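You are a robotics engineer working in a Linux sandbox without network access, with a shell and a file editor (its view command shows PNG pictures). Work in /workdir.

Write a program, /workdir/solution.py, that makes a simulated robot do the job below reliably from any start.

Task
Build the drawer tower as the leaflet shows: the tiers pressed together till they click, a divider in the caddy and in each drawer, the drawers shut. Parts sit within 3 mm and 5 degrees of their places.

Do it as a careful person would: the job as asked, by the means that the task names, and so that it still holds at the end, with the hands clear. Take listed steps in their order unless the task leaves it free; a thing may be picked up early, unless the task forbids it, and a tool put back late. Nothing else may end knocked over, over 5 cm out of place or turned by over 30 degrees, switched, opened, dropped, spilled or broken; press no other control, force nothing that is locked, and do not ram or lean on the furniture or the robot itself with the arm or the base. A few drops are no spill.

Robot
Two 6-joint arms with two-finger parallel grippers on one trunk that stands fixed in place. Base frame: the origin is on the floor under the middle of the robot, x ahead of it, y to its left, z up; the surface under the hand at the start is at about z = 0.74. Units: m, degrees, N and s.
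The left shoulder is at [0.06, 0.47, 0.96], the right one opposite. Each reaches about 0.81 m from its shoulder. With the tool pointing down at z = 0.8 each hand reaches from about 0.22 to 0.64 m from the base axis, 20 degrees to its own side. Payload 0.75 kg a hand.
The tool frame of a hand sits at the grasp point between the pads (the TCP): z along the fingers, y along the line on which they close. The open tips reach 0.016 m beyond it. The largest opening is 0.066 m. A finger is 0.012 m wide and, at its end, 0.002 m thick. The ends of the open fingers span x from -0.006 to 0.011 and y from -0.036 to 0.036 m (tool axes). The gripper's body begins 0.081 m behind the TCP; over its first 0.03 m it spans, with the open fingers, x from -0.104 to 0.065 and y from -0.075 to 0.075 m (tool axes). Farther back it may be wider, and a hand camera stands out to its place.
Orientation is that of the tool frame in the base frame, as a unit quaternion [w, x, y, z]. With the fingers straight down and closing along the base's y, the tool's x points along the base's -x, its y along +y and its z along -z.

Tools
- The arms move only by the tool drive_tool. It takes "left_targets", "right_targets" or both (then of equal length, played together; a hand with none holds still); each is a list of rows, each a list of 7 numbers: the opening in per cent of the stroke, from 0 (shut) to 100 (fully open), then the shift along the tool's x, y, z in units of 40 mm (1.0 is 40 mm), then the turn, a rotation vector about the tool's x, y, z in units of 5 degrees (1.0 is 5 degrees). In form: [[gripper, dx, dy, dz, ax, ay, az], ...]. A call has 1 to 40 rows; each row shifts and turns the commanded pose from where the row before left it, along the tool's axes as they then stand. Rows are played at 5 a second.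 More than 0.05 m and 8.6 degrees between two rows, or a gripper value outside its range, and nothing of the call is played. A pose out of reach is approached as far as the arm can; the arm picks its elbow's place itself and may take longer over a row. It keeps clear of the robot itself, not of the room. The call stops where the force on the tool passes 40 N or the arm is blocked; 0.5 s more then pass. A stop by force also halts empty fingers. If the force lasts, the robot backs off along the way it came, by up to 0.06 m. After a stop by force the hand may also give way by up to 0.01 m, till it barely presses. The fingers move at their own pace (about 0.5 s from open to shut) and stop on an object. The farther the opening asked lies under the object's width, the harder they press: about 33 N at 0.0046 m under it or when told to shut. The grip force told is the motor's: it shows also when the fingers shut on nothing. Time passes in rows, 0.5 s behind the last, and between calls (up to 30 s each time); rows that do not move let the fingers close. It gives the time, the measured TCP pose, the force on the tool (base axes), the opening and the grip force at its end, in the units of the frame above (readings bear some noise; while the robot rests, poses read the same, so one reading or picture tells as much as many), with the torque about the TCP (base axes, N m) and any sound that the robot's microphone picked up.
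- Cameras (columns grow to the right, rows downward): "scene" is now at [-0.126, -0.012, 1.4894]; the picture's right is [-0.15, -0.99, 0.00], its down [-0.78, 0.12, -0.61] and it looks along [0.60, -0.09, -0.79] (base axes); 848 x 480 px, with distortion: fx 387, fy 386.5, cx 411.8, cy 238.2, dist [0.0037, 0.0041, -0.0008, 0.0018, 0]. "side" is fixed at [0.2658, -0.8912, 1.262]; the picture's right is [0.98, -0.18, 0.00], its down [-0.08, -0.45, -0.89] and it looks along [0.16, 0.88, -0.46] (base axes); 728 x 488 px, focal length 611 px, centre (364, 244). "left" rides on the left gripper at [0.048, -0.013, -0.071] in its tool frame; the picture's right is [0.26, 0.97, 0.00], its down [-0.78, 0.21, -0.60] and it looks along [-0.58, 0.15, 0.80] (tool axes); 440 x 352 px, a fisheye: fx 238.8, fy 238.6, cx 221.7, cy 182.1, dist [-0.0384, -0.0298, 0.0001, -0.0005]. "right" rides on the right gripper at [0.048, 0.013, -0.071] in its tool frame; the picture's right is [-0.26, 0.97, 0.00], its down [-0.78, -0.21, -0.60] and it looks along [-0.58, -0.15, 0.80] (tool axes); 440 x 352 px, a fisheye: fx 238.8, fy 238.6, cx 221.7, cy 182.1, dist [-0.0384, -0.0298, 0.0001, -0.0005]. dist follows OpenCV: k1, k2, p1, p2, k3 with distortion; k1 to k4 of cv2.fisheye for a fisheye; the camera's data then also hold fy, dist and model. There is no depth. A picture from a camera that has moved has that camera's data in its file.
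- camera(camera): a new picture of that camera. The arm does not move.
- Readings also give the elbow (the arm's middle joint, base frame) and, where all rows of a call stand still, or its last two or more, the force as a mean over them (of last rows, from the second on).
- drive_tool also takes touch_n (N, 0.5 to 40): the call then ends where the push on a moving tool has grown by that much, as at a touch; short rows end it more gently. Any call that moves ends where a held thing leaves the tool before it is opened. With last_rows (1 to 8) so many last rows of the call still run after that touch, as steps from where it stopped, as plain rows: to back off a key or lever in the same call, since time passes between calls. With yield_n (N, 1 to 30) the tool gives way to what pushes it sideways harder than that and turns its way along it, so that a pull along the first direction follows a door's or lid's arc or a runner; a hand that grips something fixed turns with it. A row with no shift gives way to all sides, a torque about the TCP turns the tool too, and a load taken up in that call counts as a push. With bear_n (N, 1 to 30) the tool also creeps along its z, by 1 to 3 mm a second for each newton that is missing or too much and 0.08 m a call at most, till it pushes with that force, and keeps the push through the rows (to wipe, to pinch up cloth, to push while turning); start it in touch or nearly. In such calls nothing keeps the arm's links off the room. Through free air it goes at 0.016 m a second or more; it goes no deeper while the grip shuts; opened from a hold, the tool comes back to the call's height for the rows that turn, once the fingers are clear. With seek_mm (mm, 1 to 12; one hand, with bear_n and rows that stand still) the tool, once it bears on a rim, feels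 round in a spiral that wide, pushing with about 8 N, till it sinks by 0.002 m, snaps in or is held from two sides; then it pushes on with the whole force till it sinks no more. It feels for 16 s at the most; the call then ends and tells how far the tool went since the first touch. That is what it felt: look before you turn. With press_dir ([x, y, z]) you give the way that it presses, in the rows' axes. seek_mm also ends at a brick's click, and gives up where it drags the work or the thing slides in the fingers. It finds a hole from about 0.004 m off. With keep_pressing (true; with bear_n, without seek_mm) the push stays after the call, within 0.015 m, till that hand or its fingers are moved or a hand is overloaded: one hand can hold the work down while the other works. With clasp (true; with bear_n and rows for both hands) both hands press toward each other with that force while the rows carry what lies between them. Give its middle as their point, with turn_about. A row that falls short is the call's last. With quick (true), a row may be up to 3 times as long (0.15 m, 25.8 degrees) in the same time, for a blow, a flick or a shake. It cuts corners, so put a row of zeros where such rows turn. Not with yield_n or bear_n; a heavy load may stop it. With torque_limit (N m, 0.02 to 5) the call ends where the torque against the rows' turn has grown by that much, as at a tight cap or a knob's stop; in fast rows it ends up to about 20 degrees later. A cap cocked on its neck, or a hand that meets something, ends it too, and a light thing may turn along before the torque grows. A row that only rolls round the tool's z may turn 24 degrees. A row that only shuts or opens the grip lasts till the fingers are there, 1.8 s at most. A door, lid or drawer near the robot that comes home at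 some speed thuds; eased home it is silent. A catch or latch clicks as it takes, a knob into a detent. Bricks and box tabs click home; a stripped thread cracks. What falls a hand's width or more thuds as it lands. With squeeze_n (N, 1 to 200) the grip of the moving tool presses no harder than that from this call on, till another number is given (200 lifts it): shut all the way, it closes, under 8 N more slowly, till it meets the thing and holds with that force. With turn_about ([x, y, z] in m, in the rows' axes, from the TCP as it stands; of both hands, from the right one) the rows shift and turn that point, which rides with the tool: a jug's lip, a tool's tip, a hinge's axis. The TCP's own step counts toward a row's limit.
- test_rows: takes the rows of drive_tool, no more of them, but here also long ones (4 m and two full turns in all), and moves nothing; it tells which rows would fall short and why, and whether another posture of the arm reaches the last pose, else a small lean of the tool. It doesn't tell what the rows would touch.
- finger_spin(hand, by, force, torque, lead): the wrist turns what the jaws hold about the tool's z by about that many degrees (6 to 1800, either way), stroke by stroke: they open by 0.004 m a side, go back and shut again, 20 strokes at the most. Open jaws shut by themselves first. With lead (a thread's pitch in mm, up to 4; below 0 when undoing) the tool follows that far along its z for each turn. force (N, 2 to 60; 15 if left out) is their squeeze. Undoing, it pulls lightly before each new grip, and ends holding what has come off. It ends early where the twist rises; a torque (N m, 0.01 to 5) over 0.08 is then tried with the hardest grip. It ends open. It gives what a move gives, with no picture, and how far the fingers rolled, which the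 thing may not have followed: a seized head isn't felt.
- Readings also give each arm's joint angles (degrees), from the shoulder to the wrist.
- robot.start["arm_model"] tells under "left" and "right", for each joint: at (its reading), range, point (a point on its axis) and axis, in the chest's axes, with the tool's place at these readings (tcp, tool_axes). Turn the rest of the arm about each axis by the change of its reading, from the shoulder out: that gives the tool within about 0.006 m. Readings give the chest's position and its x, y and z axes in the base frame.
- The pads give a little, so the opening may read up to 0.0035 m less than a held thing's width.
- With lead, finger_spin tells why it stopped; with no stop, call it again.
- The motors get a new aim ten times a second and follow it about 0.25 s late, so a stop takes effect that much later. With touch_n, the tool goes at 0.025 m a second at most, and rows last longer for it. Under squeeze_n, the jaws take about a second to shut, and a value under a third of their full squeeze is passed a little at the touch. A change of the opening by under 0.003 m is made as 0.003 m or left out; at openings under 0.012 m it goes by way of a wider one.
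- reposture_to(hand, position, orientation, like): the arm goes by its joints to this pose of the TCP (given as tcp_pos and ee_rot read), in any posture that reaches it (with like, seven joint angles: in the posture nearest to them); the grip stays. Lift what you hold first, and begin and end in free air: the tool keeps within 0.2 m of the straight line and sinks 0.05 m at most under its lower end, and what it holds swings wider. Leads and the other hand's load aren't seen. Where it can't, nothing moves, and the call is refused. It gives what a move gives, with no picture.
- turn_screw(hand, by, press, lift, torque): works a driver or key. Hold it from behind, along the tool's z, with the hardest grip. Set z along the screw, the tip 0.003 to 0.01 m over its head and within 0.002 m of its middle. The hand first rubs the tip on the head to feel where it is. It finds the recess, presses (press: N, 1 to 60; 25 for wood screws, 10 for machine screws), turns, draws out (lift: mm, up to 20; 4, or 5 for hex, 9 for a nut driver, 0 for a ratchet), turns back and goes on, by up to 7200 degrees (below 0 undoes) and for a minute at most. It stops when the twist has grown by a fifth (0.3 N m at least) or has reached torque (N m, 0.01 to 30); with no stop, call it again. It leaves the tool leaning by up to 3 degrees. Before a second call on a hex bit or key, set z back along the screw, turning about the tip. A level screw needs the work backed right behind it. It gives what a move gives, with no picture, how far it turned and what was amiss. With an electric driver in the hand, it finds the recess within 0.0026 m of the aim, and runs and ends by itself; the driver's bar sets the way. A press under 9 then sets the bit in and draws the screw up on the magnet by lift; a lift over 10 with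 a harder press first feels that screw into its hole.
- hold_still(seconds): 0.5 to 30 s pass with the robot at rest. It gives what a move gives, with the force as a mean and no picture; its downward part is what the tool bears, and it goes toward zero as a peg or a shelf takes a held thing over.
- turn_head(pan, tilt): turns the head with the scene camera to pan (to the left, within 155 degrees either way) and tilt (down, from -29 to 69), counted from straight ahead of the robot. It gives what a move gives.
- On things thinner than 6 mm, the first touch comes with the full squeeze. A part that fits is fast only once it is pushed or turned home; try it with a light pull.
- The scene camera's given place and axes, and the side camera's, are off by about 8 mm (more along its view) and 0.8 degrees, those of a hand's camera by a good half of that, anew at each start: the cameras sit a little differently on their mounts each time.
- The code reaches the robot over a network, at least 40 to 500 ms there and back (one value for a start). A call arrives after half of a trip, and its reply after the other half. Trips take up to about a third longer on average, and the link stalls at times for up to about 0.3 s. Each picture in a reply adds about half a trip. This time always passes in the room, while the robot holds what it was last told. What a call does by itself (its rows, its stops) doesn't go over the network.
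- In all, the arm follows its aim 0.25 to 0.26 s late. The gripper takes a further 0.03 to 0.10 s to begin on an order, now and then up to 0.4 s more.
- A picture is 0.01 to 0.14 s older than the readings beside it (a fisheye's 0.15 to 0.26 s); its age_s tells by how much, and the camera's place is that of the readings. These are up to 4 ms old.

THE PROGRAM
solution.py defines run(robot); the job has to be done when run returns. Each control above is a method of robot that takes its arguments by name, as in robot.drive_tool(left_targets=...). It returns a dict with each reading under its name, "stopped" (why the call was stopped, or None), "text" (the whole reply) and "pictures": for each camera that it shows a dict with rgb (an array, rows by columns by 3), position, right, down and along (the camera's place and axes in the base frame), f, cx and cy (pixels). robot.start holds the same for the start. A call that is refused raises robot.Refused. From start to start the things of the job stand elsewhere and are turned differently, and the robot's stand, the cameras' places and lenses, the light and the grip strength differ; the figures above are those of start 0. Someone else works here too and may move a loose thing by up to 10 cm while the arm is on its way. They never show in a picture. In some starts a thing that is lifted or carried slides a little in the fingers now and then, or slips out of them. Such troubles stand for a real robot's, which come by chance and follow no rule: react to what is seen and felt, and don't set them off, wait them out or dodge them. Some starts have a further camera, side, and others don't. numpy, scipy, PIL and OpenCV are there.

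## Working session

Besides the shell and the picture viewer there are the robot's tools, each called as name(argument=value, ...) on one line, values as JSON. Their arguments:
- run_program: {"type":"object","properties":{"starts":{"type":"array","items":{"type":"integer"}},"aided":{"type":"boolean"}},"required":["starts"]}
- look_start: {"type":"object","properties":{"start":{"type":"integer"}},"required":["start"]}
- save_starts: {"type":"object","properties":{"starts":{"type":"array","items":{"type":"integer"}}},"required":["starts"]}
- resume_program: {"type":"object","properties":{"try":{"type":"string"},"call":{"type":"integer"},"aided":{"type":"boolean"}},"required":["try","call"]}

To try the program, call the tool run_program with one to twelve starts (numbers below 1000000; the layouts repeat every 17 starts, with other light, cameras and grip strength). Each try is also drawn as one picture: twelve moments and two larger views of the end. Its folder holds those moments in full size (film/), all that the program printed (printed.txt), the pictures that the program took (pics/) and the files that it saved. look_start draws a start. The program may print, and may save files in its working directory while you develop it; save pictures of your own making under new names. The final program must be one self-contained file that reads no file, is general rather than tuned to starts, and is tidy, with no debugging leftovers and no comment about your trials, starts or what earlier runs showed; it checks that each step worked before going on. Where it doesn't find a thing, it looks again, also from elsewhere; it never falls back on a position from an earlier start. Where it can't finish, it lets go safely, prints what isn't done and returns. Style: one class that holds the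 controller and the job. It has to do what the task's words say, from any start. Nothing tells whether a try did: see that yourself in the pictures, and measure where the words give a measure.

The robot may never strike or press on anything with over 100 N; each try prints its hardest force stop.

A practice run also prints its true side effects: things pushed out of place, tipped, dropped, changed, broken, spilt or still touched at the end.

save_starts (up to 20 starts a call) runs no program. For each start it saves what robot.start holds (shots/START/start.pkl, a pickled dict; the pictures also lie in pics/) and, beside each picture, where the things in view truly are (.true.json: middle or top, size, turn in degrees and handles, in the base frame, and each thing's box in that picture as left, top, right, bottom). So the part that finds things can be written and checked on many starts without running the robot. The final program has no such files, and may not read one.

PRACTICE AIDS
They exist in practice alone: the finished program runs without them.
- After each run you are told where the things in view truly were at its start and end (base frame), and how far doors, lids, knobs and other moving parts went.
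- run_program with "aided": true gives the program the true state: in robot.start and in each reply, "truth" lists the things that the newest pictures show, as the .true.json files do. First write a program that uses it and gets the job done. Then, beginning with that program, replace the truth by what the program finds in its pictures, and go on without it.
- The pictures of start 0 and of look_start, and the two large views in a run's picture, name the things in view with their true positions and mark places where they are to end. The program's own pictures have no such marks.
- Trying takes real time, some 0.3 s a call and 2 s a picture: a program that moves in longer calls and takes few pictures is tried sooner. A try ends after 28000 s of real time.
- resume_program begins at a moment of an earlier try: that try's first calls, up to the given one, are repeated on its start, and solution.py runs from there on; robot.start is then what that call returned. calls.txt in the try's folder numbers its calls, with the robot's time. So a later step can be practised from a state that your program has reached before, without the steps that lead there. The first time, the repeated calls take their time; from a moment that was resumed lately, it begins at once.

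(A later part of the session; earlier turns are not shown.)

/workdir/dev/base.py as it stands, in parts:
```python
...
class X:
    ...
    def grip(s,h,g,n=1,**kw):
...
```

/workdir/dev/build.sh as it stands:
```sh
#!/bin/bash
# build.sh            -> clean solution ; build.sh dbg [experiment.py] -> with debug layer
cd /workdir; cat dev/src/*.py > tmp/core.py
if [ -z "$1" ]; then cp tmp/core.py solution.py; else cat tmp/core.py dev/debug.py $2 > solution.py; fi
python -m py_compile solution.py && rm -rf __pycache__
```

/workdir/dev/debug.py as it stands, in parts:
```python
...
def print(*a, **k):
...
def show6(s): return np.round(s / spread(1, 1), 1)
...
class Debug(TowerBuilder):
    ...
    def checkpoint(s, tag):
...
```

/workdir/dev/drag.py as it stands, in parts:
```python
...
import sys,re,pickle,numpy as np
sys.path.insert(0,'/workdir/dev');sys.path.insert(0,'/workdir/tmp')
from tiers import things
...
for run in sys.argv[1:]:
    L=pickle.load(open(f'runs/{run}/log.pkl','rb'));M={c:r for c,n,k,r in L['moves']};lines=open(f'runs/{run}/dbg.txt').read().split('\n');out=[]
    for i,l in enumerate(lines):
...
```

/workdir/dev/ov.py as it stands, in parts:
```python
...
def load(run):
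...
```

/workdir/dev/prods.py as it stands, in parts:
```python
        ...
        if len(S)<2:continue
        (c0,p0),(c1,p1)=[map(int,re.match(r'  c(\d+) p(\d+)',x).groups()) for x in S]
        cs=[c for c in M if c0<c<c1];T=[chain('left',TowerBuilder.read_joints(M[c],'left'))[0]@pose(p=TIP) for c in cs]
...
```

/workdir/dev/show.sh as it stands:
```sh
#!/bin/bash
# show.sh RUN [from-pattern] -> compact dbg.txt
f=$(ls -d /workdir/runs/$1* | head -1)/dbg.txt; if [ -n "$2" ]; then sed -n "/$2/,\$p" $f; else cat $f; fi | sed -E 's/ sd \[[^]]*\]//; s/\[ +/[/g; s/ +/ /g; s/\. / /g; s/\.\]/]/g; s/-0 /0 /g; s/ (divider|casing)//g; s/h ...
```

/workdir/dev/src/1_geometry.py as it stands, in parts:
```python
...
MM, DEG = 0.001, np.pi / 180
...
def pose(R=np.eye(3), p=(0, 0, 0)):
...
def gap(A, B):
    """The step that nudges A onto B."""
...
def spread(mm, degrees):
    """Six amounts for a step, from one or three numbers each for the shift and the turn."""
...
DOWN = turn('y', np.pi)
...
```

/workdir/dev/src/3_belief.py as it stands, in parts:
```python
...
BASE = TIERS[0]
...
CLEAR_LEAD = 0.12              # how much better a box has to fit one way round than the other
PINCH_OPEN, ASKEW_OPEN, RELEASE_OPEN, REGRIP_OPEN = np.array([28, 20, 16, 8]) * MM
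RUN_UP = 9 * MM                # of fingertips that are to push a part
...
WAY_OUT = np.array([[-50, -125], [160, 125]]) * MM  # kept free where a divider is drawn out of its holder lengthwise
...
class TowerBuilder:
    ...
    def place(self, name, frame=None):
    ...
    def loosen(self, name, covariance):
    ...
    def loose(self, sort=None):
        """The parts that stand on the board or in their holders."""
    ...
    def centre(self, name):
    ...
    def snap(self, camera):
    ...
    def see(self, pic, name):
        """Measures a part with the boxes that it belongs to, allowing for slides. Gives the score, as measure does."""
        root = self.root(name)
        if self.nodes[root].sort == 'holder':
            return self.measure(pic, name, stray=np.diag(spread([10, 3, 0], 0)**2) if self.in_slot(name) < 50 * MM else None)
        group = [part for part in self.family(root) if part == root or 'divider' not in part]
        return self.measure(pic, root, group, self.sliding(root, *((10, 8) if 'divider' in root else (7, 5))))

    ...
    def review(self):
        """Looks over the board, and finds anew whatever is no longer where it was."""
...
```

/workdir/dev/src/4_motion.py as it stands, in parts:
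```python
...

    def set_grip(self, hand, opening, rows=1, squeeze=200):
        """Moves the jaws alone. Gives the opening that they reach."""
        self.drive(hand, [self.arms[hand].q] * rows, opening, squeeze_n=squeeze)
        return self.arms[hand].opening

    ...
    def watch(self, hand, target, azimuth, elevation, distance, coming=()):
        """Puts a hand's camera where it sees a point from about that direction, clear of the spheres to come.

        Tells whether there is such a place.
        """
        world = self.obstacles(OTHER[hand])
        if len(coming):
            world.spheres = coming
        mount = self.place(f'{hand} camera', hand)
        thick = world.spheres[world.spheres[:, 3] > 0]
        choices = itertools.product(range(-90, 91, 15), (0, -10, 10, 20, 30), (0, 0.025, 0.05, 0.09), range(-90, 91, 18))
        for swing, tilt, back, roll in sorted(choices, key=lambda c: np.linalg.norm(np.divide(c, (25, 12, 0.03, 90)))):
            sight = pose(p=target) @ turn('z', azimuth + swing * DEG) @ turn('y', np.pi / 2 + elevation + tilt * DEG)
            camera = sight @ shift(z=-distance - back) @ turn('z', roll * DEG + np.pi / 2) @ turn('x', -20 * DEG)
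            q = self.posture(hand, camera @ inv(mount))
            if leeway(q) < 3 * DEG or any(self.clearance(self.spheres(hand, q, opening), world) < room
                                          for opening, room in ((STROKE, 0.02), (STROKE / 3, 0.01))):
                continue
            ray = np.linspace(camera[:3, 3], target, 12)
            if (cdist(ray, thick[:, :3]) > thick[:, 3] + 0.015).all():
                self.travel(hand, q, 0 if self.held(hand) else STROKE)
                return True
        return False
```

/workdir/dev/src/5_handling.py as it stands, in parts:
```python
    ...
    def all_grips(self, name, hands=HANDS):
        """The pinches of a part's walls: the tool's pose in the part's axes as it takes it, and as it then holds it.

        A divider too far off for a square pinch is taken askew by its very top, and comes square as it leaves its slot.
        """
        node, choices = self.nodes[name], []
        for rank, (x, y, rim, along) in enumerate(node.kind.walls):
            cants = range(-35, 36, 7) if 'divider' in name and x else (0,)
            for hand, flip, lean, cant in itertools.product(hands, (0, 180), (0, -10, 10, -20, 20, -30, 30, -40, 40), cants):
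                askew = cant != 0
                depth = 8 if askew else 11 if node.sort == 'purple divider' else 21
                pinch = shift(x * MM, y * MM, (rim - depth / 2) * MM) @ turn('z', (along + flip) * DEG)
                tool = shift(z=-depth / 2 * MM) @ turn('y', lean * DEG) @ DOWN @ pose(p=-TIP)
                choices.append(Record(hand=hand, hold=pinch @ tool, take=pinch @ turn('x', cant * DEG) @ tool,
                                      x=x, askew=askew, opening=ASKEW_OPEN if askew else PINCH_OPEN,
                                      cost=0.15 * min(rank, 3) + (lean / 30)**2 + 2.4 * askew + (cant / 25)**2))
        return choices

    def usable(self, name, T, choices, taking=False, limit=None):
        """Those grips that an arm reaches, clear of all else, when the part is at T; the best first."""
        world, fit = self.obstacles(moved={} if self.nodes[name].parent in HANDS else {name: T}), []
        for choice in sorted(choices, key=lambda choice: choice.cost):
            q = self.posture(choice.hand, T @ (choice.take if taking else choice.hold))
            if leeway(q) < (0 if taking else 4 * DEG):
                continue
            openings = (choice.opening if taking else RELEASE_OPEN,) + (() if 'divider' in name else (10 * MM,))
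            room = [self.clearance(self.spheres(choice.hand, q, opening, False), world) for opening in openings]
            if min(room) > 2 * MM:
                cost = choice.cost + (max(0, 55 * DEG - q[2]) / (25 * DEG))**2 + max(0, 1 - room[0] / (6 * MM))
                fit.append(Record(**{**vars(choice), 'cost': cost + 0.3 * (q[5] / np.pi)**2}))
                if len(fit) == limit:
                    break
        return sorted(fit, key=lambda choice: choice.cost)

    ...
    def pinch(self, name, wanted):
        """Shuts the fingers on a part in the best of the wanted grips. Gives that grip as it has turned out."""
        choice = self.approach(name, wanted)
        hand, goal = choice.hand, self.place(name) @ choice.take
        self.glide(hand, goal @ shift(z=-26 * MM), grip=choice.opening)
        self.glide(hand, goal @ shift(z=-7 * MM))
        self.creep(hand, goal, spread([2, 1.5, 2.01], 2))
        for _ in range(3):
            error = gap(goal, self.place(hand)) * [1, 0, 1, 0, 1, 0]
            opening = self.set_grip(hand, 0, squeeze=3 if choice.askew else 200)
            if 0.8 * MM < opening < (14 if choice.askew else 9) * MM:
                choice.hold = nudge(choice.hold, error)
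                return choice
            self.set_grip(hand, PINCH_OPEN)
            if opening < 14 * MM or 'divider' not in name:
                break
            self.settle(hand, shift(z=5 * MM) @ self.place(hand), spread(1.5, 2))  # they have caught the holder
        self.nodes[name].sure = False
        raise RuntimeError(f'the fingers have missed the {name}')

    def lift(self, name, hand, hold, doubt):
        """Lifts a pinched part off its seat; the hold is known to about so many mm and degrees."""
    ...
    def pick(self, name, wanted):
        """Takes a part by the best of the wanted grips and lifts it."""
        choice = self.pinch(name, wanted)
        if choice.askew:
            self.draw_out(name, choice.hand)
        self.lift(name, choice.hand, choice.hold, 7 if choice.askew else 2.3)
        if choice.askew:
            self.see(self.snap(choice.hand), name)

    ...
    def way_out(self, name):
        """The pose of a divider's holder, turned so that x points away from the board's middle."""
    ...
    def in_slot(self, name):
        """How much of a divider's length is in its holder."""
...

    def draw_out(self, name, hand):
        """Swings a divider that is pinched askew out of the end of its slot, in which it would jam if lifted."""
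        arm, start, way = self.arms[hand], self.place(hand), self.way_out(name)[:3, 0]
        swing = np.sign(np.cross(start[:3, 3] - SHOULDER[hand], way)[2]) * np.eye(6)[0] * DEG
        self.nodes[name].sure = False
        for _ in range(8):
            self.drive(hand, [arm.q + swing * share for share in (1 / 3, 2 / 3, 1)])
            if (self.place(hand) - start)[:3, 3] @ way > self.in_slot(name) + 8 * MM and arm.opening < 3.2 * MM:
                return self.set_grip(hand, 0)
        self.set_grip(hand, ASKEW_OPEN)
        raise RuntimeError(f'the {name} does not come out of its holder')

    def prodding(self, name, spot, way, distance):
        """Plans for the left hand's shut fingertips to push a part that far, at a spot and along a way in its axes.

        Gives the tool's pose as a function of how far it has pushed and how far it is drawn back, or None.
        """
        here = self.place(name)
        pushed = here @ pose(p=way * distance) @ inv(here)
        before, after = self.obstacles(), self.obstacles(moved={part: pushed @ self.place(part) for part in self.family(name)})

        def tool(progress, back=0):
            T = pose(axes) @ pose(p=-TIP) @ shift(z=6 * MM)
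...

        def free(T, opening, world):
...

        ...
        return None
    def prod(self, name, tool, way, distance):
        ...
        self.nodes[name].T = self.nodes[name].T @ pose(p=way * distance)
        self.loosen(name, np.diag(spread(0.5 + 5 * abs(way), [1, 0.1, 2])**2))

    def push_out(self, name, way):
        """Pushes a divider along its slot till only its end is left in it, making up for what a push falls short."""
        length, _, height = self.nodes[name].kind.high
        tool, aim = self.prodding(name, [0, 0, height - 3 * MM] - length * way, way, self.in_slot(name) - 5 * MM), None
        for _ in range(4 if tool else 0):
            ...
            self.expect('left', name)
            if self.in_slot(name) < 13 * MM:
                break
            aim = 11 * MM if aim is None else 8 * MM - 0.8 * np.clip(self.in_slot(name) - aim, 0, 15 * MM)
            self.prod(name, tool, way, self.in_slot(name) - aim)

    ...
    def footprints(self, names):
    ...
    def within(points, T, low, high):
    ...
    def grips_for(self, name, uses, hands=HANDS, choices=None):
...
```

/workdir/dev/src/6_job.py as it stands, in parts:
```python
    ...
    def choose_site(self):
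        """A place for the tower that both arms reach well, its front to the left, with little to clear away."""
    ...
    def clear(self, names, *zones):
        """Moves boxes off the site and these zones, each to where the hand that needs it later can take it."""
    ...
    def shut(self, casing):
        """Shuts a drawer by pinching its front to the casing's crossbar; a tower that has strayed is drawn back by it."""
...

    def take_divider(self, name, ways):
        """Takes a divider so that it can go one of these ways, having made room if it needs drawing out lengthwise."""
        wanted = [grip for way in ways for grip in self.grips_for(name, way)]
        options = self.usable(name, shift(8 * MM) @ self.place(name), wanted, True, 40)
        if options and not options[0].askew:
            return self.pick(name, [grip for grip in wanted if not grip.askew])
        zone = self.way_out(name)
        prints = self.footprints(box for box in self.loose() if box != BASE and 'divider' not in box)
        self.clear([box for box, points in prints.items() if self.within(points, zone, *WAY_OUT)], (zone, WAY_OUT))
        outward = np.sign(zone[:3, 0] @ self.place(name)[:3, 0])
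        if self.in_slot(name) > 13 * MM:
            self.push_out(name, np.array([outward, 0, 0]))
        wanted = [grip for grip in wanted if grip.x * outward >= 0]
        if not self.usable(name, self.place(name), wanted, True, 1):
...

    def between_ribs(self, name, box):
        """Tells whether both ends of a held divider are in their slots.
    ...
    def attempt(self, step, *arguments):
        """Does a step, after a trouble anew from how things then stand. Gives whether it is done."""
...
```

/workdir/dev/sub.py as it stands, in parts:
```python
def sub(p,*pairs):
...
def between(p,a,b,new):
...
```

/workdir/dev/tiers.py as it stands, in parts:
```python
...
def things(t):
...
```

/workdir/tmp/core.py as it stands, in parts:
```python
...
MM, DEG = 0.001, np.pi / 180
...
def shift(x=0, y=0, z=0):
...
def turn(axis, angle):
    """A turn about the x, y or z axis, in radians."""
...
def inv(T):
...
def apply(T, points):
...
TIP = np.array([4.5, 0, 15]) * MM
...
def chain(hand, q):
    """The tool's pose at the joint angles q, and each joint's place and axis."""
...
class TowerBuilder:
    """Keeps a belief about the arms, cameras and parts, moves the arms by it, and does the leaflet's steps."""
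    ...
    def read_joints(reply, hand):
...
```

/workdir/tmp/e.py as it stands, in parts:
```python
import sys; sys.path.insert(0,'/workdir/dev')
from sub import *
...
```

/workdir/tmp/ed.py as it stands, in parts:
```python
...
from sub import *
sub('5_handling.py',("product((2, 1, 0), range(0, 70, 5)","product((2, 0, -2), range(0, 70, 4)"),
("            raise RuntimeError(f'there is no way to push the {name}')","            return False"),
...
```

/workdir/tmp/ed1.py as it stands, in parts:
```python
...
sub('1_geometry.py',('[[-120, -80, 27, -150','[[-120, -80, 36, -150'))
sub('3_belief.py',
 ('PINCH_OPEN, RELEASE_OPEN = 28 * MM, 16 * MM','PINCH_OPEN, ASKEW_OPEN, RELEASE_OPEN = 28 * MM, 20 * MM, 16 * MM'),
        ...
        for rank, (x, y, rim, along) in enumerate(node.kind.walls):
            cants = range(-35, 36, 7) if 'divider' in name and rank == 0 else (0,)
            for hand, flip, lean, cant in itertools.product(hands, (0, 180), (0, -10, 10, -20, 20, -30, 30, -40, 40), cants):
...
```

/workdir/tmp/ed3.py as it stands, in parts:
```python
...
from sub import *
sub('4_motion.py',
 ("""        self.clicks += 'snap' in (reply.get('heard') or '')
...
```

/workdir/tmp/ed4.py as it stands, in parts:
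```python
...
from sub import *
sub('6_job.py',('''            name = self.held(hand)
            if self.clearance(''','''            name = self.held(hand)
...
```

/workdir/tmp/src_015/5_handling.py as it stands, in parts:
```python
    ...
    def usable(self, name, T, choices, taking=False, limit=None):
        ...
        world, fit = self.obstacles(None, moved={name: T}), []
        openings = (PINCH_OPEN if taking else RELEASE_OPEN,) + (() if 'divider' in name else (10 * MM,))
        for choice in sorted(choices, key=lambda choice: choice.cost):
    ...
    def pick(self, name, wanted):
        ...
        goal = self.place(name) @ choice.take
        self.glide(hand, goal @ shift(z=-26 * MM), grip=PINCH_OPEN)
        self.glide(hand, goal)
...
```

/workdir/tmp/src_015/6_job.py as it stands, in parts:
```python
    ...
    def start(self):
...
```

```bash
cd /workdir; cat > dev/draws.py <<'EOF'
"""draws.py RUN..: draw_out: cant, tip in the holder's axes, opening and force per call"""
import sys,re,pickle,numpy as np,glob
sys.path.insert(0,'/workdir/dev');sys.path.insert(0,'/workdir/tmp')
from tiers import things
from core import *
np.set_printoptions(precision=0,suppress=True,linewidth=250)
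for run in sys.argv[1:]:
    L=pickle.load(open(f'runs/{run}/log.pkl','rb'));M={c:r for c,n,k,r in L['moves']};t=open(f'runs/{run}/dbg.txt').read()
    for m in re.finditer(r"- c(\d+) draw_out",t):
        c=int(m.group(1));p=int(re.findall(r' p(\d+) ',t[:m.start()])[-1])
        d=max((x for x in things(L['pics'][p][1]) if 'purple' in x['name']),key=lambda x:x['centre'][0])
        d0=max((x for x in things(L['pics'][0][1]) if 'purple' in x['name']),key=lambda x:x['centre'][0])
        H=shift(*d0['centre'][:2],.753)@turn('z',(d0['yaw']+180)*DEG)
        T=[inv(H)@chain('left',TowerBuilder.read_joints(M[k],'left'))[0] for k in range(c-1,c+10) if k in M]
        print(run[9:],'in',round(64-apply(inv(H),d['centre'])[0]*1e3),'z',T[0][:3,2]*100,'elbow',M[c]['left_joint angles'][3],'tip',apply(T[0],TIP)*1e3)
        print('   ',' '.join(f"{(apply(X,TIP)-apply(T[0],TIP))*1e3}{M[k]['left_opening']*1e3:.1f}" for X,k in zip(T[1:],range(c,c+10)) if k in M).replace('. ',' ').replace('.]',']'))
EOF
python dev/draws.py $(cd runs; ls -d 036_*) | sed -E 's/\[ +/[/g; s/ +/ /g'; grep -c '^- c[0-9]* prod' runs/036_*/dbg.txt | tr '\n' ' '
```

```text
68 in 11 z [-18. -21. -96.] elbow 47.0 tip [67. -3. 20.]
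 [0 0 0]4.8 [1 -0 -0]4.8 [1 -0 -0]4.8 [1 -1 -1]5.0 [2 -1 -2]5.0 [6 -1 -2]5.0 [10 -1 -3]5.3 [14 -2 -4]5.6 [30 -4 -5]7.0 [86 -17 -4]19.6
69 in 11 z [-18. -27. -95.] elbow 46.3 tip [64. -3. 21.]
 [-0 0 -5]4.3 [-0 0 -5]4.3 [-0 0 -5]4.3 [32 -10 -5]1.9 [32 -10 -5]1.8 [33 -7 12]1.8 [34 -5 48]1.8
70 in 14 z [-17. -35. -92.] elbow 36.3 tip [66. -2. 18.]
 [-1 0 -1]5.3 [-1 -1 -1]6.4 [0 -1 -1]6.4 [32 -11 3]2.3 [32 -11 3]2.1 [33 -6 13]2.1 [35 -3 48]2.1
72 in 16 z [-36. -24. -90.] elbow 50.7 tip [65. -4. 20.]
 [0 1 -2]4.0 [0 -0 -1]5.3 [0 -1 -1]5.5 [0 -1 -1]5.5 [3 -1 -3]5.5 [8 -2 -4]5.5 [15 -2 -4]5.5 [21 -2 -5]6.0 [28 -4 -6]8.5 [87 -23 -6]20.3
79 in 13 z [-35. -47. -81.] elbow 46.5 tip [66. -5. 24.]
 [-2 1 -0]7.6 [-2 1 -0]7.6 [-1 -1 -1]7.6 [-1 -0 -0]7.6 [-1 0 -1]7.6 [0 -0 -1]7.6 [2 -0 -1]7.5 [7 -2 -1]7.6 [92 -19 -0]2.1 [92 -19 -0]2.1
80 in 12 z [-51. -32. -80.] elbow 48.1 tip [70. -3. 20.]
 [-1 -2 -0]6.3 [-1 -2 -0]7.1 [-0 -2 -0]7.1 [1 -3 0]7.3 [46 -15 -1]0.0 [46 -15 -1]0.0 [47 -12 15]0.0
81 in 6 z [3. -25. -97.] elbow 50.9 tip [69. -3. 19.]
 [-0 -1 -1]4.6 [-0 -0 -2]4.6 [4 -2 -2]5.2 [30 -10 -1]2.6 [30 -10 -1]2.0 [30 -8 13]2.0 [31 -6 48]2.0
runs/036_start68/dbg.txt:1 runs/036_start69/dbg.txt:1 runs/036_start70/dbg.txt:1 runs/036_start72/dbg.txt:1 runs/036_start78/dbg.txt:1 runs/036_start79/dbg.txt:2 runs/036_start80/dbg.txt:2 runs/036_start81/dbg.txt:1 runs/036_start82/dbg.txt:1 runs/036_start83/dbg.txt:0 
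```

```bash
cd /workdir; cat > tmp/e.py <<'EOF'
import sys; sys.path.insert(0,'/workdir/dev')
from sub import *
between('5_handling.py','    def draw_out(self','    def prodding(self','')
sub('5_handling.py',
("""        A divider too far off for a square pinch is taken askew by its very top, and comes square as it leaves its slot.
""","""        A divider that stands free may also be taken askew, and comes square as the fingers shut.
"""),
("if 'divider' in name and x else (0,)","if 'divider' in name and rank == 0 else (0,)"),
("depth = 8 if askew else 11 if node.sort == 'purple divider' else 21","depth = 11 if askew or node.sort == 'purple divider' else 21"),
("x=x, askew=askew, opening=ASKEW_OPEN if askew else PINCH_OPEN,\n                                      cost=","askew=askew, cost="),
("(choice.opening if taking else RELEASE_OPEN,)","(PINCH_OPEN if taking else RELEASE_OPEN,)"),
("grip=choice.opening)","grip=PINCH_OPEN)"),
("""            opening = self.set_grip(hand, 0, squeeze=3 if choice.askew else 200)
            if 0.8 * MM < opening < (14 if choice.askew else 9) * MM:
""","""            opening = self.set_grip(hand, 0, 6 if choice.askew else 1)
            if 0.8 * MM < opening < 9 * MM:
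"""),
("""        if choice.askew:
            self.draw_out(name, choice.hand)
        self.lift(name, choice.hand, choice.hold, 7 if choice.askew else 2.3)
""","""        self.lift(name, choice.hand, choice.hold, 5 if choice.askew else 2.3)
"""),
('"""Pushes a divider along its slot till only its end is left in it, making up for what a push falls short."""',
 '"""Pushes a divider out of the end of its slot, in which it would jam if taken askew, making up for any shortfall."""'),
("way, self.in_slot(name) - 5 * MM), None","way, self.in_slot(name) + 6 * MM), None"),
("""            if self.in_slot(name) < 13 * MM:
                break
            aim = 11 * MM if aim is None else 8 * MM - 0.8 * np.clip(self.in_slot(name) - aim, 0, 15 * MM)
""","""            if self.in_slot(name) < -2.5 * MM:
                break
            aim = -6 * MM - (0 if aim is None else 0.8 * min(self.in_slot(name) - aim, 15 * MM))
"""),
("self.loosen(name, np.diag(spread(0.5 + 5 * abs(way), [1, 0.1, 2])**2))","self.loosen(name, np.diag(spread([1.5, 1.5, 0.2] + 4 * abs(way), [0.5, 0.1, 3])**2))"))
sub('4_motion.py',("def set_grip(self, hand, opening, rows=1, squeeze=200):","def set_grip(self, hand, opening, rows=1):"),(", opening, squeeze_n=squeeze)",", opening)"))
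sub('3_belief.py',("PINCH_OPEN, ASKEW_OPEN, RELEASE_OPEN, REGRIP_OPEN = np.array([28, 20, 16, 8]) * MM","PINCH_OPEN, RELEASE_OPEN, REGRIP_OPEN = 28 * MM, 16 * MM, 8 * MM"),
("spread([10, 3, 0], 0)","spread([10, 4, 0], [0, 0, 6])"))
between('6_job.py','    def take_divider(self','    def between_ribs(self','''    def take_divider(self, name, ways):
        """Takes a divider so that it can go one of these ways; if it is too far off for a square pinch, then askew."""
        wanted = [grip for way in ways for grip in self.grips_for(name, way)]
        square = [grip for grip in wanted if not grip.askew]
        options = self.usable(name, shift(8 * MM) @ self.place(name), wanted, True, 40)
        if self.in_slot(name) > 0 and (not options or options[0].askew):
            zone = self.way_out(name)
            prints = self.footprints(box for box in self.loose() if box != BASE and 'divider' not in box)
            self.clear([box for box, points in prints.items() if self.within(points, zone, *WAY_OUT)], (zone, WAY_OUT))
            self.push_out(name, np.array([np.sign(zone[:3, 0] @ self.place(name)[:3, 0]), 0, 0]))
        self.pick(name, square if self.in_slot(name) > 0 else wanted)

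''')
EOF
python tmp/e.py
cat > tmp/exp.py <<'EOF'
def experiment(b):
    b.attempt(b.find_parts); b.done=1; b.review(); b.home=b.site=b.choose_site()
    ways=[[b.site@shift(0,0,z)@turn('z',f) for z in (.15,.12,.095)] for f in (0,np.pi)]
    b.site=shift(-1)@b.site
    name=max(b.loose('purple divider'),key=lambda n:b.centre(n)[0])
    b.checkpoint('take')
    def tell(tag):
        s=b.see(b.snap('left'),name); builtins.print(tag,round(s,2),b.arms['left'].opening,show6(gap(pose(),b.place('left',name)@pose(p=TIP)@DOWN)))
    b.take_divider(name,ways); tell('TAKEN')
EOF
dev/build.sh dbg tmp/exp.py
```

```text
(no output)
```

run_program(starts=[68,69,70,72,79,80,81,83], aided=true)

```text
start 68: the program ran to its end; ended at 214 s after 87 calls; force stops 0; side effects: tower divider2 is still touched; picture: runs/037_start68/film.png
truly, at the start (base frame, m): small cream drawer middle [0.388, 0.112, 0.773], turned 83.0 degrees; low purple divider middle [0.501, 0.124, 0.767], turned -102.0 degrees; small cream drawer middle [0.435, 0.315, 0.773], turned 81.0 degrees; low purple divider middle [0.548, 0.114, 0.767], turned -102.0 degrees; small cream drawer middle [0.578, 0.276, 0.773], turned 172.0 degrees; low purple divider middle [0.595, 0.104, 0.767], turned -102.0 degrees; tall yellow divider middle [0.486, -0.19, 0.776], turned -102.0 degrees; pink casing middle [0.319, -0.362, 0.778], turned -40.0 degrees; teal casing middle [0.36, -0.165, 0.778], turned 60.0 degrees; white brush caddy middle [0.483, -0.411, 0.786], turned -19.0 degrees; grey work board middle [0.43, -0.02, 0.752], turned -102.0 degrees; white casing middle [0.474, -0.029, 0.778], turned -102.0 degrees
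truly, at the end (base frame, m): small cream drawer middle [0.388, 0.112, 0.773], turned 83.0 degrees; low purple divider middle [0.501, 0.124, 0.767], turned -102.0 degrees; small cream drawer middle [0.435, 0.315, 0.773], turned 81.0 degrees; low purple divider middle [0.548, 0.114, 0.767], turned -102.0 degrees; small cream drawer middle [0.361, 0.221, 0.773], turned -92.0 degrees; low purple divider middle [0.609, 0.175, 0.816], turned -104.0 degrees; tall yellow divider middle [0.486, -0.19, 0.776], turned -102.0 degrees; pink casing middle [0.319, -0.362, 0.778], turned -40.0 degrees; teal casing middle [0.36, -0.165, 0.778], turned 60.0 degrees; white brush caddy middle [0.483, -0.411, 0.786], turned -19.0 degrees; white casing middle [0.474, -0.029, 0.778], turned -102.0 degrees; grey work board middle [0.43, -0.02, 0.752], turned -102.0 degrees; drawer tower leaflet middle [0.785, -0.062, 0.873], turned -108.0 degrees; towel middle [0.86, 0.35, 0.766], its own corners [[0.847, 0.258, 0.743], [0.92, 0.332, 0.743], [0.935, 0.449, 0.743], [0.792, 0.285, 0.773]], 20% lying open
TAKEN 0.77 0.0017 [  -0.5    0.2   17.   -15.9    0.1 -179.2]

start 69: the program ran to its end; ended at 182 s after 89 calls; force stops 0; side effects: tower divider2 is still touched; picture: runs/037_start69/film.png
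truly, at the start (base frame, m): small cream drawer middle [0.367, 0.158, 0.773], turned 152.0 degrees; low purple divider middle [0.518, 0.12, 0.767], turned -100.0 degrees; small cream drawer middle [0.428, 0.347, 0.773], turned 65.0 degrees; low purple divider middle [0.565, 0.111, 0.767], turned -100.0 degrees; small cream drawer middle [0.592, 0.277, 0.773], turned 61.0 degrees; low purple divider middle [0.612, 0.103, 0.767], turned -100.0 degrees; tall yellow divider middle [0.512, -0.194, 0.776], turned -100.0 degrees; pink casing middle [0.318, -0.393, 0.776], turned -155.0 degrees; teal casing middle [0.338, -0.044, 0.778], turned -107.0 degrees; white brush caddy middle [0.513, -0.393, 0.786], turned 35.0 degrees; grey work board middle [0.451, -0.026, 0.752], turned -100.0 degrees; white casing middle [0.495, -0.034, 0.778], turned -100.0 degrees
truly, at the end (base frame, m): small cream drawer middle [0.367, 0.158, 0.773], turned 152.0 degrees; low purple divider middle [0.518, 0.12, 0.767], turned -100.0 degrees; small cream drawer middle [0.428, 0.347, 0.773], turned 65.0 degrees; low purple divider middle [0.565, 0.111, 0.767], turned -100.0 degrees; small cream drawer middle [0.33, -0.168, 0.773], turned 75.0 degrees; low purple divider middle [0.622, 0.17, 0.819], turned -102.0 degrees; tall yellow divider middle [0.512, -0.194, 0.776], turned -100.0 degrees; pink casing middle [0.318, -0.393, 0.776], turned -155.0 degrees; teal casing middle [0.338, -0.043, 0.779], turned -107.0 degrees; white brush caddy middle [0.513, -0.393, 0.786], turned 35.0 degrees; white casing middle [0.495, -0.034, 0.778], turned -100.0 degrees; grey work board middle [0.451, -0.026, 0.752], turned -100.0 degrees; drawer tower leaflet middle [0.846, -0.027, 0.873], turned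 -108.0 degrees; towel middle [0.87, 0.357, 0.766], its own corners [[0.859, 0.265, 0.743], [0.93, 0.341, 0.743], [0.942, 0.458, 0.743], [0.804, 0.29, 0.773]], 20% lying open
TAKEN 0.75 0.0018 [ -0.4   0.1  15.2  16.3  -0.2 179.2]

start 70: the program ran to its end; ended at 176 s after 81 calls; force stops 1, the hardest at 40 N; side effects: tower divider1 is still touched; picture: runs/037_start70/film.png
truly, at the start (base frame, m): small cream drawer middle [0.378, 0.095, 0.773], turned -124.0 degrees; low purple divider middle [0.536, 0.103, 0.767], turned -104.0 degrees; small cream drawer middle [0.465, 0.338, 0.773], turned 25.0 degrees; low purple divider middle [0.582, 0.092, 0.767], turned -104.0 degrees; small cream drawer middle [0.613, 0.228, 0.773], turned -102.0 degrees; low purple divider middle [0.629, 0.08, 0.767], turned -104.0 degrees; tall yellow divider middle [0.51, -0.21, 0.776], turned -104.0 degrees; pink casing middle [0.286, -0.363, 0.778], turned -122.0 degrees; teal casing middle [0.326, -0.151, 0.778], turned 170.0 degrees; white brush caddy middle [0.5, -0.425, 0.786], turned -144.0 degrees; grey work board middle [0.46, -0.038, 0.752], turned -104.0 degrees; white casing middle [0.504, -0.049, 0.778], turned -104.0 degrees
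truly, at the end (base frame, m): small cream drawer middle [0.435, 0.094, 0.773], turned -123.0 degrees; low purple divider middle [0.536, 0.103, 0.767], turned -104.0 degrees; small cream drawer middle [0.465, 0.338, 0.773], turned 25.0 degrees; low purple divider middle [0.583, 0.091, 0.768], turned -104.0 degrees; small cream drawer middle [0.447, 0.203, 0.773], turned -106.0 degrees; low purple divider middle [0.644, 0.141, 0.767], turned -104.0 degrees; tall yellow divider middle [0.51, -0.21, 0.776], turned -104.0 degrees; pink casing middle [0.286, -0.363, 0.778], turned -122.0 degrees; teal casing middle [0.326, -0.151, 0.778], turned 170.0 degrees; white brush caddy middle [0.5, -0.425, 0.786], turned -144.0 degrees; white casing middle [0.504, -0.049, 0.778], turned -104.0 degrees; grey work board middle [0.46, -0.038, 0.752], turned -104.0 degrees; drawer tower leaflet middle [0.831, -0.169, 0.873], turned -121.0 degrees; towel middle [0.902, 0.318, 0.766], its own corners [[0.886, 0.226, 0.743], [0.961, 0.298, 0.743], [0.98, 0.414, 0.743], [0.832, 0.255, 0.773]], 20% lying open
RuntimeError: the left arm stopped: stopped in row 1 (left hand): the force on the tool passed its limit at 40 N (the readings are from after the stop); the commanded pose is now the measured one

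start 72: the program ran to its end; ended at 172 s after 64 calls; force stops 0; side effects: tower divider2 is still touched; picture: runs/037_start72/film.png
truly, at the start (base frame, m): small cream drawer middle [0.431, 0.183, 0.773], turned -89.0 degrees; low purple divider middle [0.553, 0.169, 0.767], turned -92.0 degrees; small cream drawer middle [0.426, 0.362, 0.773], turned 139.0 degrees; low purple divider middle [0.601, 0.167, 0.767], turned -92.0 degrees; small cream drawer middle [0.591, 0.404, 0.77], turned -169.0 degrees; low purple divider middle [0.649, 0.165, 0.767], turned -92.0 degrees; tall yellow divider middle [0.59, -0.143, 0.776], turned -92.0 degrees; pink casing middle [0.383, -0.272, 0.778], turned -178.0 degrees; teal casing middle [0.405, -0.03, 0.778], turned -69.0 degrees; white brush caddy middle [0.582, -0.323, 0.786], turned -144.0 degrees; grey work board middle [0.507, 0.016, 0.752], turned -92.0 degrees; white casing middle [0.552, 0.014, 0.778], turned -92.0 degrees
truly, at the end (base frame, m): small cream drawer middle [0.431, 0.183, 0.773], turned -89.0 degrees; low purple divider middle [0.553, 0.169, 0.767], turned -92.0 degrees; small cream drawer middle [0.426, 0.362, 0.773], turned 139.0 degrees; low purple divider middle [0.601, 0.163, 0.767], turned -92.0 degrees; small cream drawer middle [0.591, 0.404, 0.77], turned -169.0 degrees; low purple divider middle [0.653, 0.239, 0.816], turned -96.0 degrees; tall yellow divider middle [0.59, -0.143, 0.776], turned -92.0 degrees; pink casing middle [0.383, -0.272, 0.778], turned -178.0 degrees; teal casing middle [0.405, -0.03, 0.778], turned -69.0 degrees; white brush caddy middle [0.582, -0.323, 0.786], turned -144.0 degrees; white casing middle [0.552, 0.014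, 0.778], turned -92.0 degrees; drawer tower leaflet middle [0.883, 0.098, 0.873], turned -106.0 degrees; grey work board middle [0.507, 0.016, 0.752], turned -92.0 degrees; towel middle [0.87, 0.452, 0.766], its own corners [[0.872, 0.359, 0.743], [0.931, 0.444, 0.743], [0.927, 0.562, 0.743], [0.813, 0.377, 0.773]], 20% lying open
TAKEN 0.75 0.0018 [   0.1    0.2   18.5  -31.9    0.3 -177.1]

start 79: the program ran to its end; ended at 237 s after 94 calls; force stops 0; side effects: none; picture: runs/037_start79/film.png
truly, at the start (base frame, m): small cream drawer middle [0.415, 0.148, 0.773], turned 171.0 degrees; low purple divider middle [0.564, 0.112, 0.767], turned -102.0 degrees; small cream drawer middle [0.484, 0.336, 0.773], turned -157.0 degrees; low purple divider middle [0.611, 0.102, 0.767], turned -102.0 degrees; small cream drawer middle [0.616, 0.248, 0.773], turned -14.0 degrees; low purple divider middle [0.658, 0.092, 0.767], turned -102.0 degrees; tall yellow divider middle [0.549, -0.202, 0.776], turned -102.0 degrees; pink casing middle [0.385, -0.339, 0.778], turned 108.0 degrees; teal casing middle [0.396, -0.095, 0.778], turned 159.0 degrees; white brush caddy middle [0.543, -0.415, 0.786], turned -103.0 degrees; grey work board middle [0.493, -0.032, 0.752], turned -102.0 degrees; white casing middle [0.537, -0.041, 0.778], turned -102.0 degrees
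truly, at the end (base frame, m): small cream drawer middle [0.415, 0.148, 0.773], turned 171.0 degrees; low purple divider middle [0.564, 0.112, 0.767], turned -102.0 degrees; small cream drawer middle [0.484, 0.336, 0.773], turned -157.0 degrees; low purple divider middle [0.611, 0.104, 0.768], turned -102.0 degrees; small cream drawer middle [0.639, 0.308, 0.773], turned 75.0 degrees; low purple divider middle [0.688, 0.151, 0.754], turned -102.0 degrees; tall yellow divider middle [0.549, -0.202, 0.776], turned -102.0 degrees; pink casing middle [0.385, -0.339, 0.778], turned 108.0 degrees; teal casing middle [0.396, -0.095, 0.778], turned 159.0 degrees; white brush caddy middle [0.543, -0.415, 0.786], turned -103.0 degrees; white casing middle [0.537, -0.041, 0.778], turned -102.0 degrees; grey work board middle [0.493, -0.032, 0.752], turned -102.0 degrees; drawer tower leaflet middle [0.894, -0.013, 0.873], turned -102.0 degrees; towel middle [0.924, 0.338, 0.766], its own corners [[0.91, 0.246, 0.743], [0.983, 0.32, 0.743], [0.999, 0.437, 0.743], [0.856, 0.273, 0.773]], 20% lying open
RuntimeError: the fingers have missed the purple divider 3

start 80: the program ran to its end; ended at 189 s after 76 calls; force stops 0; side effects: tower divider1 is still touched; picture: runs/037_start80/film.png
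truly, at the start (base frame, m): small cream drawer middle [0.404, 0.088, 0.773], turned 56.0 degrees; low purple divider middle [0.558, 0.138, 0.767], turned -97.0 degrees; small cream drawer middle [0.439, 0.363, 0.773], turned -150.0 degrees; low purple divider middle [0.606, 0.132, 0.767], turned -97.0 degrees; small cream drawer middle [0.623, 0.354, 0.772], turned 149.0 degrees; low purple divider middle [0.654, 0.126, 0.767], turned -97.0 degrees; tall yellow divider middle [0.569, -0.176, 0.776], turned -97.0 degrees; pink casing middle [0.34, -0.379, 0.776], turned 20.0 degrees; teal casing middle [0.473, -0.217, 0.778], turned -178.0 degrees; white brush caddy middle [0.636, -0.334, 0.785], turned 106.0 degrees; grey work board middle [0.499, -0.011, 0.752], turned -97.0 degrees; white casing middle [0.544, -0.017, 0.778], turned -97.0 degrees
truly, at the end (base frame, m): small cream drawer middle [0.404, 0.088, 0.773], turned 56.0 degrees; low purple divider middle [0.558, 0.138, 0.767], turned -97.0 degrees; small cream drawer middle [0.439, 0.363, 0.773], turned -150.0 degrees; low purple divider middle [0.607, 0.132, 0.767], turned -97.0 degrees; small cream drawer middle [0.473, 0.216, 0.773], turned 89.0 degrees; low purple divider middle [0.681, 0.187, 0.754], turned -101.0 degrees; tall yellow divider middle [0.569, -0.176, 0.776], turned -97.0 degrees; pink casing middle [0.34, -0.379, 0.776], turned 20.0 degrees; teal casing middle [0.473, -0.217, 0.778], turned -178.0 degrees; white brush caddy middle [0.636, -0.334, 0.785], turned 105.0 degrees; white casing middle [0.544, -0.017, 0.778], turned -97.0 degrees; grey work board middle [0.499, -0.011, 0.752], turned -97.0 degrees; drawer tower leaflet middle [0.895, 0.018, 0.873], turned -108.0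 degrees; towel middle [0.898, 0.393, 0.766], its own corners [[0.892, 0.3, 0.743], [0.959, 0.38, 0.743], [0.965, 0.498, 0.743], [0.836, 0.322, 0.773]], 20% lying open
RuntimeError: the purple divider 3 is not where it should be

start 81: the program ran to its end; ended at 162 s after 69 calls; force stops 0; side effects: none; picture: runs/037_start81/film.png
truly, at the start (base frame, m): small cream drawer middle [0.368, 0.151, 0.773], turned 58.0 degrees; low purple divider middle [0.5, 0.137, 0.767], turned -99.0 degrees; small cream drawer middle [0.393, 0.303, 0.773], turned 106.0 degrees; low purple divider middle [0.548, 0.13, 0.767], turned -99.0 degrees; small cream drawer middle [0.573, 0.29, 0.773], turned 37.0 degrees; low purple divider middle [0.595, 0.122, 0.767], turned -99.0 degrees; tall yellow divider middle [0.501, -0.177, 0.776], turned -99.0 degrees; pink casing middle [0.298, -0.359, 0.778], turned 86.0 degrees; teal casing middle [0.371, -0.197, 0.778], turned -23.0 degrees; white brush caddy middle [0.536, -0.397, 0.786], turned 22.0 degrees; grey work board middle [0.437, -0.01, 0.752], turned -99.0 degrees; white casing middle [0.481, -0.017, 0.778], turned -99.0 degrees
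truly, at the end (base frame, m): small cream drawer middle [0.368, 0.151, 0.773], turned 58.0 degrees; low purple divider middle [0.5, 0.137, 0.767], turned -99.0 degrees; small cream drawer middle [0.393, 0.303, 0.773], turned 106.0 degrees; low purple divider middle [0.548, 0.13, 0.767], turned -99.0 degrees; small cream drawer middle [0.338, 0.042, 0.773], turned 60.0 degrees; low purple divider middle [0.594, 0.198, 0.754], turned -100.0 degrees; tall yellow divider middle [0.501, -0.177, 0.776], turned -99.0 degrees; pink casing middle [0.298, -0.359, 0.778], turned 86.0 degrees; teal casing middle [0.371, -0.197, 0.778], turned -23.0 degrees; white brush caddy middle [0.536, -0.397, 0.786], turned 22.0 degrees; white casing middle [0.481, -0.017, 0.778], turned -99.0 degrees; grey work board middle [0.437, -0.01, 0.752], turned -99.0 degrees; drawer tower leaflet middle [0.813, -0.09, 0.873], turned -113.0 degrees; towel middle [0.847, 0.382, 0.766], its own corners [[0.838, 0.29, 0.743], [0.908, 0.367, 0.743], [0.917, 0.485, 0.743], [0.783, 0.314, 0.773]], 20% lying open
RuntimeError: the purple divider 3 is not where it should be

start 83: the program ran to its end; ended at 191 s after 84 calls; force stops 0; side effects: tower divider2 is still touched; picture: runs/037_start83/film.png
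truly, at the start (base frame, m): small cream drawer middle [0.367, 0.123, 0.773], turned -48.0 degrees; low purple divider middle [0.535, 0.169, 0.767], turned -100.0 degrees; small cream drawer middle [0.413, 0.334, 0.773], turned 75.0 degrees; low purple divider middle [0.582, 0.161, 0.767], turned -100.0 degrees; small cream drawer middle [0.585, 0.359, 0.773], turned 43.0 degrees; low purple divider middle [0.63, 0.153, 0.767], turned -100.0 degrees; tall yellow divider middle [0.531, -0.145, 0.776], turned -100.0 degrees; pink casing middle [0.333, -0.346, 0.775], turned -96.0 degrees; teal casing middle [0.355, -0.115, 0.778], turned 86.0 degrees; white brush caddy middle [0.6, -0.303, 0.784], turned 57.0 degrees; grey work board middle [0.469, 0.023, 0.752], turned -100.0 degrees; white casing middle [0.513, 0.015, 0.778], turned -100.0 degrees
truly, at the end (base frame, m): small cream drawer middle [0.367, 0.123, 0.773], turned -48.0 degrees; low purple divider middle [0.535, 0.169, 0.767], turned -100.0 degrees; small cream drawer middle [0.413, 0.334, 0.773], turned 75.0 degrees; low purple divider middle [0.582, 0.161, 0.767], turned -100.0 degrees; small cream drawer middle [0.349, 0.002, 0.773], turned 75.0 degrees; low purple divider middle [0.644, 0.229, 0.816], turned -100.0 degrees; tall yellow divider middle [0.531, -0.145, 0.776], turned -100.0 degrees; pink casing middle [0.333, -0.346, 0.775], turned -96.0 degrees; teal casing middle [0.355, -0.115, 0.778], turned 86.0 degrees; white brush caddy middle [0.6, -0.303, 0.784], turned 57.0 degrees; white casing middle [0.513, 0.015, 0.778], turned -100.0 degrees; grey work board middle [0.469, 0.023, 0.752], turned -100.0 degrees; towel middle [0.886, 0.409, 0.766], its own corners [[0.875, 0.316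, 0.743], [0.946, 0.393, 0.743], [0.957, 0.511, 0.743], [0.82, 0.341, 0.773]], 20% lying open; drawer tower leaflet middle [0.864, -0.028, 0.873], turned -102.0 degrees
TAKEN 0.83 0.0018 [  0.1   0.1  18.5  30.4  -0.3 177.4]
```

```bash
cd /workdir; cat > dev/pushes.py <<'EOF'
"""pushes.py RUN..: from push_out on: tip in the holder's axes per call, divider truth per picture"""
import sys,re,pickle,numpy as np,glob
sys.path.insert(0,'/workdir/dev');sys.path.insert(0,'/workdir/tmp')
from tiers import things
from core import *
np.set_printoptions(precision=0,suppress=True,linewidth=250)
for run in sys.argv[1:]:
    L=pickle.load(open(f'runs/{run}/log.pkl','rb'));M={c:r for c,n,k,r in L['moves']};t=open(f'runs/{run}/dbg.txt').read()
    for m in re.finditer(r"- c(\d+) push_out",t):
        c=int(m.group(1));P={int(a):int(b) for a,b in re.findall(r' c(\d+) p(\d+) ',t)}
        S=pickle.load(open(min((f for f in glob.glob(f'runs/{run}/state_*') if int(f.split('_')[-1][:-4])>c),key=lambda f:int(f.split('_')[-1][:-4])),'rb'));off=S['arms']['left'].bias.reshape(2,6).sum(0)
        d0=max((x for x in things(L['pics'][0][1]) if 'purple' in x['name']),key=lambda x:x['centre'][0])
        H=shift(*d0['centre'][:2],.753)@turn('z',(d0['yaw']+180)*DEG);out=run[9:]
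        for k in range(c+1,min(c+45,L['calls']+1)):
            if k in M: T=inv(H)@chain('left',TowerBuilder.read_joints(M[k],'left')+off)[0];out+=f" {apply(T,TIP)*1e3}{M[k]['left_opening']*1e3:.0f}"
            elif k in P:
                d=[x for x in things(L['pics'][P[k]][1]) if 'purple' in x['name']]
                if d:d=max(d,key=lambda x:x['centre'][0]);out+=f"\n  c{k} D{apply(inv(H),d['centre'])*1e3} y{d['yaw']-d0['yaw']} t{d['tilt']} z{T[:3,2]*100} y{T[:3,1]*100}:"
        print(out.replace('. ',' ').replace('.]',']'))
EOF
python dev/pushes.py 037_start{70,79,80,81} | sed -E 's/\[ +/[/g; s/ +/ /g'; for s in 70 79; do W=140 dev/show.sh 037_start$s push_out | grep -E ' p[0-9]+ |!!' ; done
```

```text
70 [-52 9 39]66
 c59 D[0 0 14] y0.0 t0 z[-34 -60 -72] y[1 -77 64]: [-52 9 38]0 [-57 -8 21]0 [-60 -12 21]0 [-50 -10 15]0 [-40 -11 21]0 [-28 -12 22]0 [-15 -8 20]0 [-4 -10 20]0 [8 -9 20]0 [17 -10 21]0 [12 -8 23]0 [23 14 49]0 [21 6 49]66
 c73 D[61 -0 14] y0.0 t0 z[-34 -62 -71] y[2 -76 65]: [22 6 47]0 [4 -4 22]0 [4 -8 19]0 [13 -9 19]0 [20 -8 21]0 [15 -6 24]0 [26 15 51]0 [24 9 50]66
79 [-51 12 44]66
 c61 D[0 0 14] y0.0 t0 z[-34 -61 -72] y[-0 -76 65]: [-52 10 46]0 [-58 2 22]0 [-60 -3 19]0 [-51 -3 12]0 [-42 -2 20]0 [-31 -4 20]0 [-18 -4 20]0 [-6 -3 20]0 [6 -3 20]0 [17 -3 20]0 [13 -2 22]0 [23 21 49]0 [21 12 48]66
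 c75 D[62 -1 15] y0.0 t3 z[-34 -62 -71] y[1 -76 65]: [19 13 46]0 [5 1 24]0 [3 -2 20]0 [9 -1 15]0 [22 -2 19]0 [14 1 22]0 [26 21 49]0 [25 14 48]66
 c84 D[64 -17 1] y0.0 t90 z[-34 -61 -71] y[1 -76 65]: [98 30 64]66
 c86 D[64 -17 1] y0.0 t90 z[-34 -45 -83] y[1 -88 47]: [84 9 50]66
 c88 D[64 -17 1] y0.0 t90 z[-35 -45 -82] y[-0 -88 48]: [81 8 40]28 [75 -2 26]28 [72 -1 21]28 [72 -4 20]28 [72 -5 19]0 [72 -5 19]28
80 [-48 9 49]66
 c63 D[0 0 14] y0.0 t0 z[-22 -61 -76] y[1 78 -63]: [-48 10 45]0 [-55 0 24]0 [-52 -6 20]0 [-45 -4 17]0 [-31 -5 22]0 [-18 -5 21]0 [-4 -5 22]0 [12 -5 22]0 [26 -5 19]0 [17 -1 21]0 [25 19 53]0 [24 12 52]66
 c76 D[64 -19 1] y-4.0 t90 z[-22 -61 -76] y[-0 78 -62]:
81 [-53 9 52]66
 c56 D[-0 0 14] y0.0 t0 z[-28 -31 -91] y[1 94 -33]: [-53 9 50]0 [-58 3 22]0 [-59 1 20]0 [-54 2 16]0 [-36 0 20]0 [-22 -1 21]0 [-10 -1 21]0 [6 2 21]0 [20 -1 22]0 [14 -0 26]0 [22 12 54]0 [20 7 52]66
 c69 D[75 13 1] y-1.0 t90 z[-26 -31 -91] y[-0 95 -32]:
 c59 p22 f76 left purple 3: ok 0.80/21 s0 [1.2 -0.4 -0.5 0 0 0.7] T [6.7 2.6 -0.3] 1.0 0.1/0
 c73 p23 f77 left purple 3: ok 0.84/21 s1 [-6.5 0.9 0.6 0.1 0.1 -0.6] T [5.9 7.2 -0.3] 0.6 0.1/0
 !! 81 ['stopped in row 1 (left hand): the force on the tool passed its limit at 40 N (the readings are from after the stop); the commanded 
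 c61 p23 f83 left purple 3: ok 0.79/21 s0 [0.7 0.2 -1 0.1 -0.1 0 ] T [-0.3 2.6 -0.1] 0.3 0.1/0
 c75 p24 f84 left purple 3: ok 0.84/21 s1 [-6.5 1.1 0.4 0.2 0.1 -0.3] T [-1.7 6.4 -1.1] 0.0 0.1/3
 c84 p25 f85 left purple 3: ok 0.45/24 0.51/24 s2 [-1.8 -3 -2.6 -0.9 0 0.4] T [-13.7 12.9 12.8] 0.5 0.9/90
 c86 p26 f87 left purple 3: ok 0.59/41 0.58/41 s3 [-1.1 -0.2 1.8 0.9 0.2 -0.9] T [-13.2 12.5 12.7] -0.4 0.0/90
 c88 p27 f89 left purple 3: ok 0.56/45 0.55/49 s6 [-2.1 1.5 1.6 0.7 -0.1 -0.1] T [-14 12.1 12.8] -0.3 0.6/90
```

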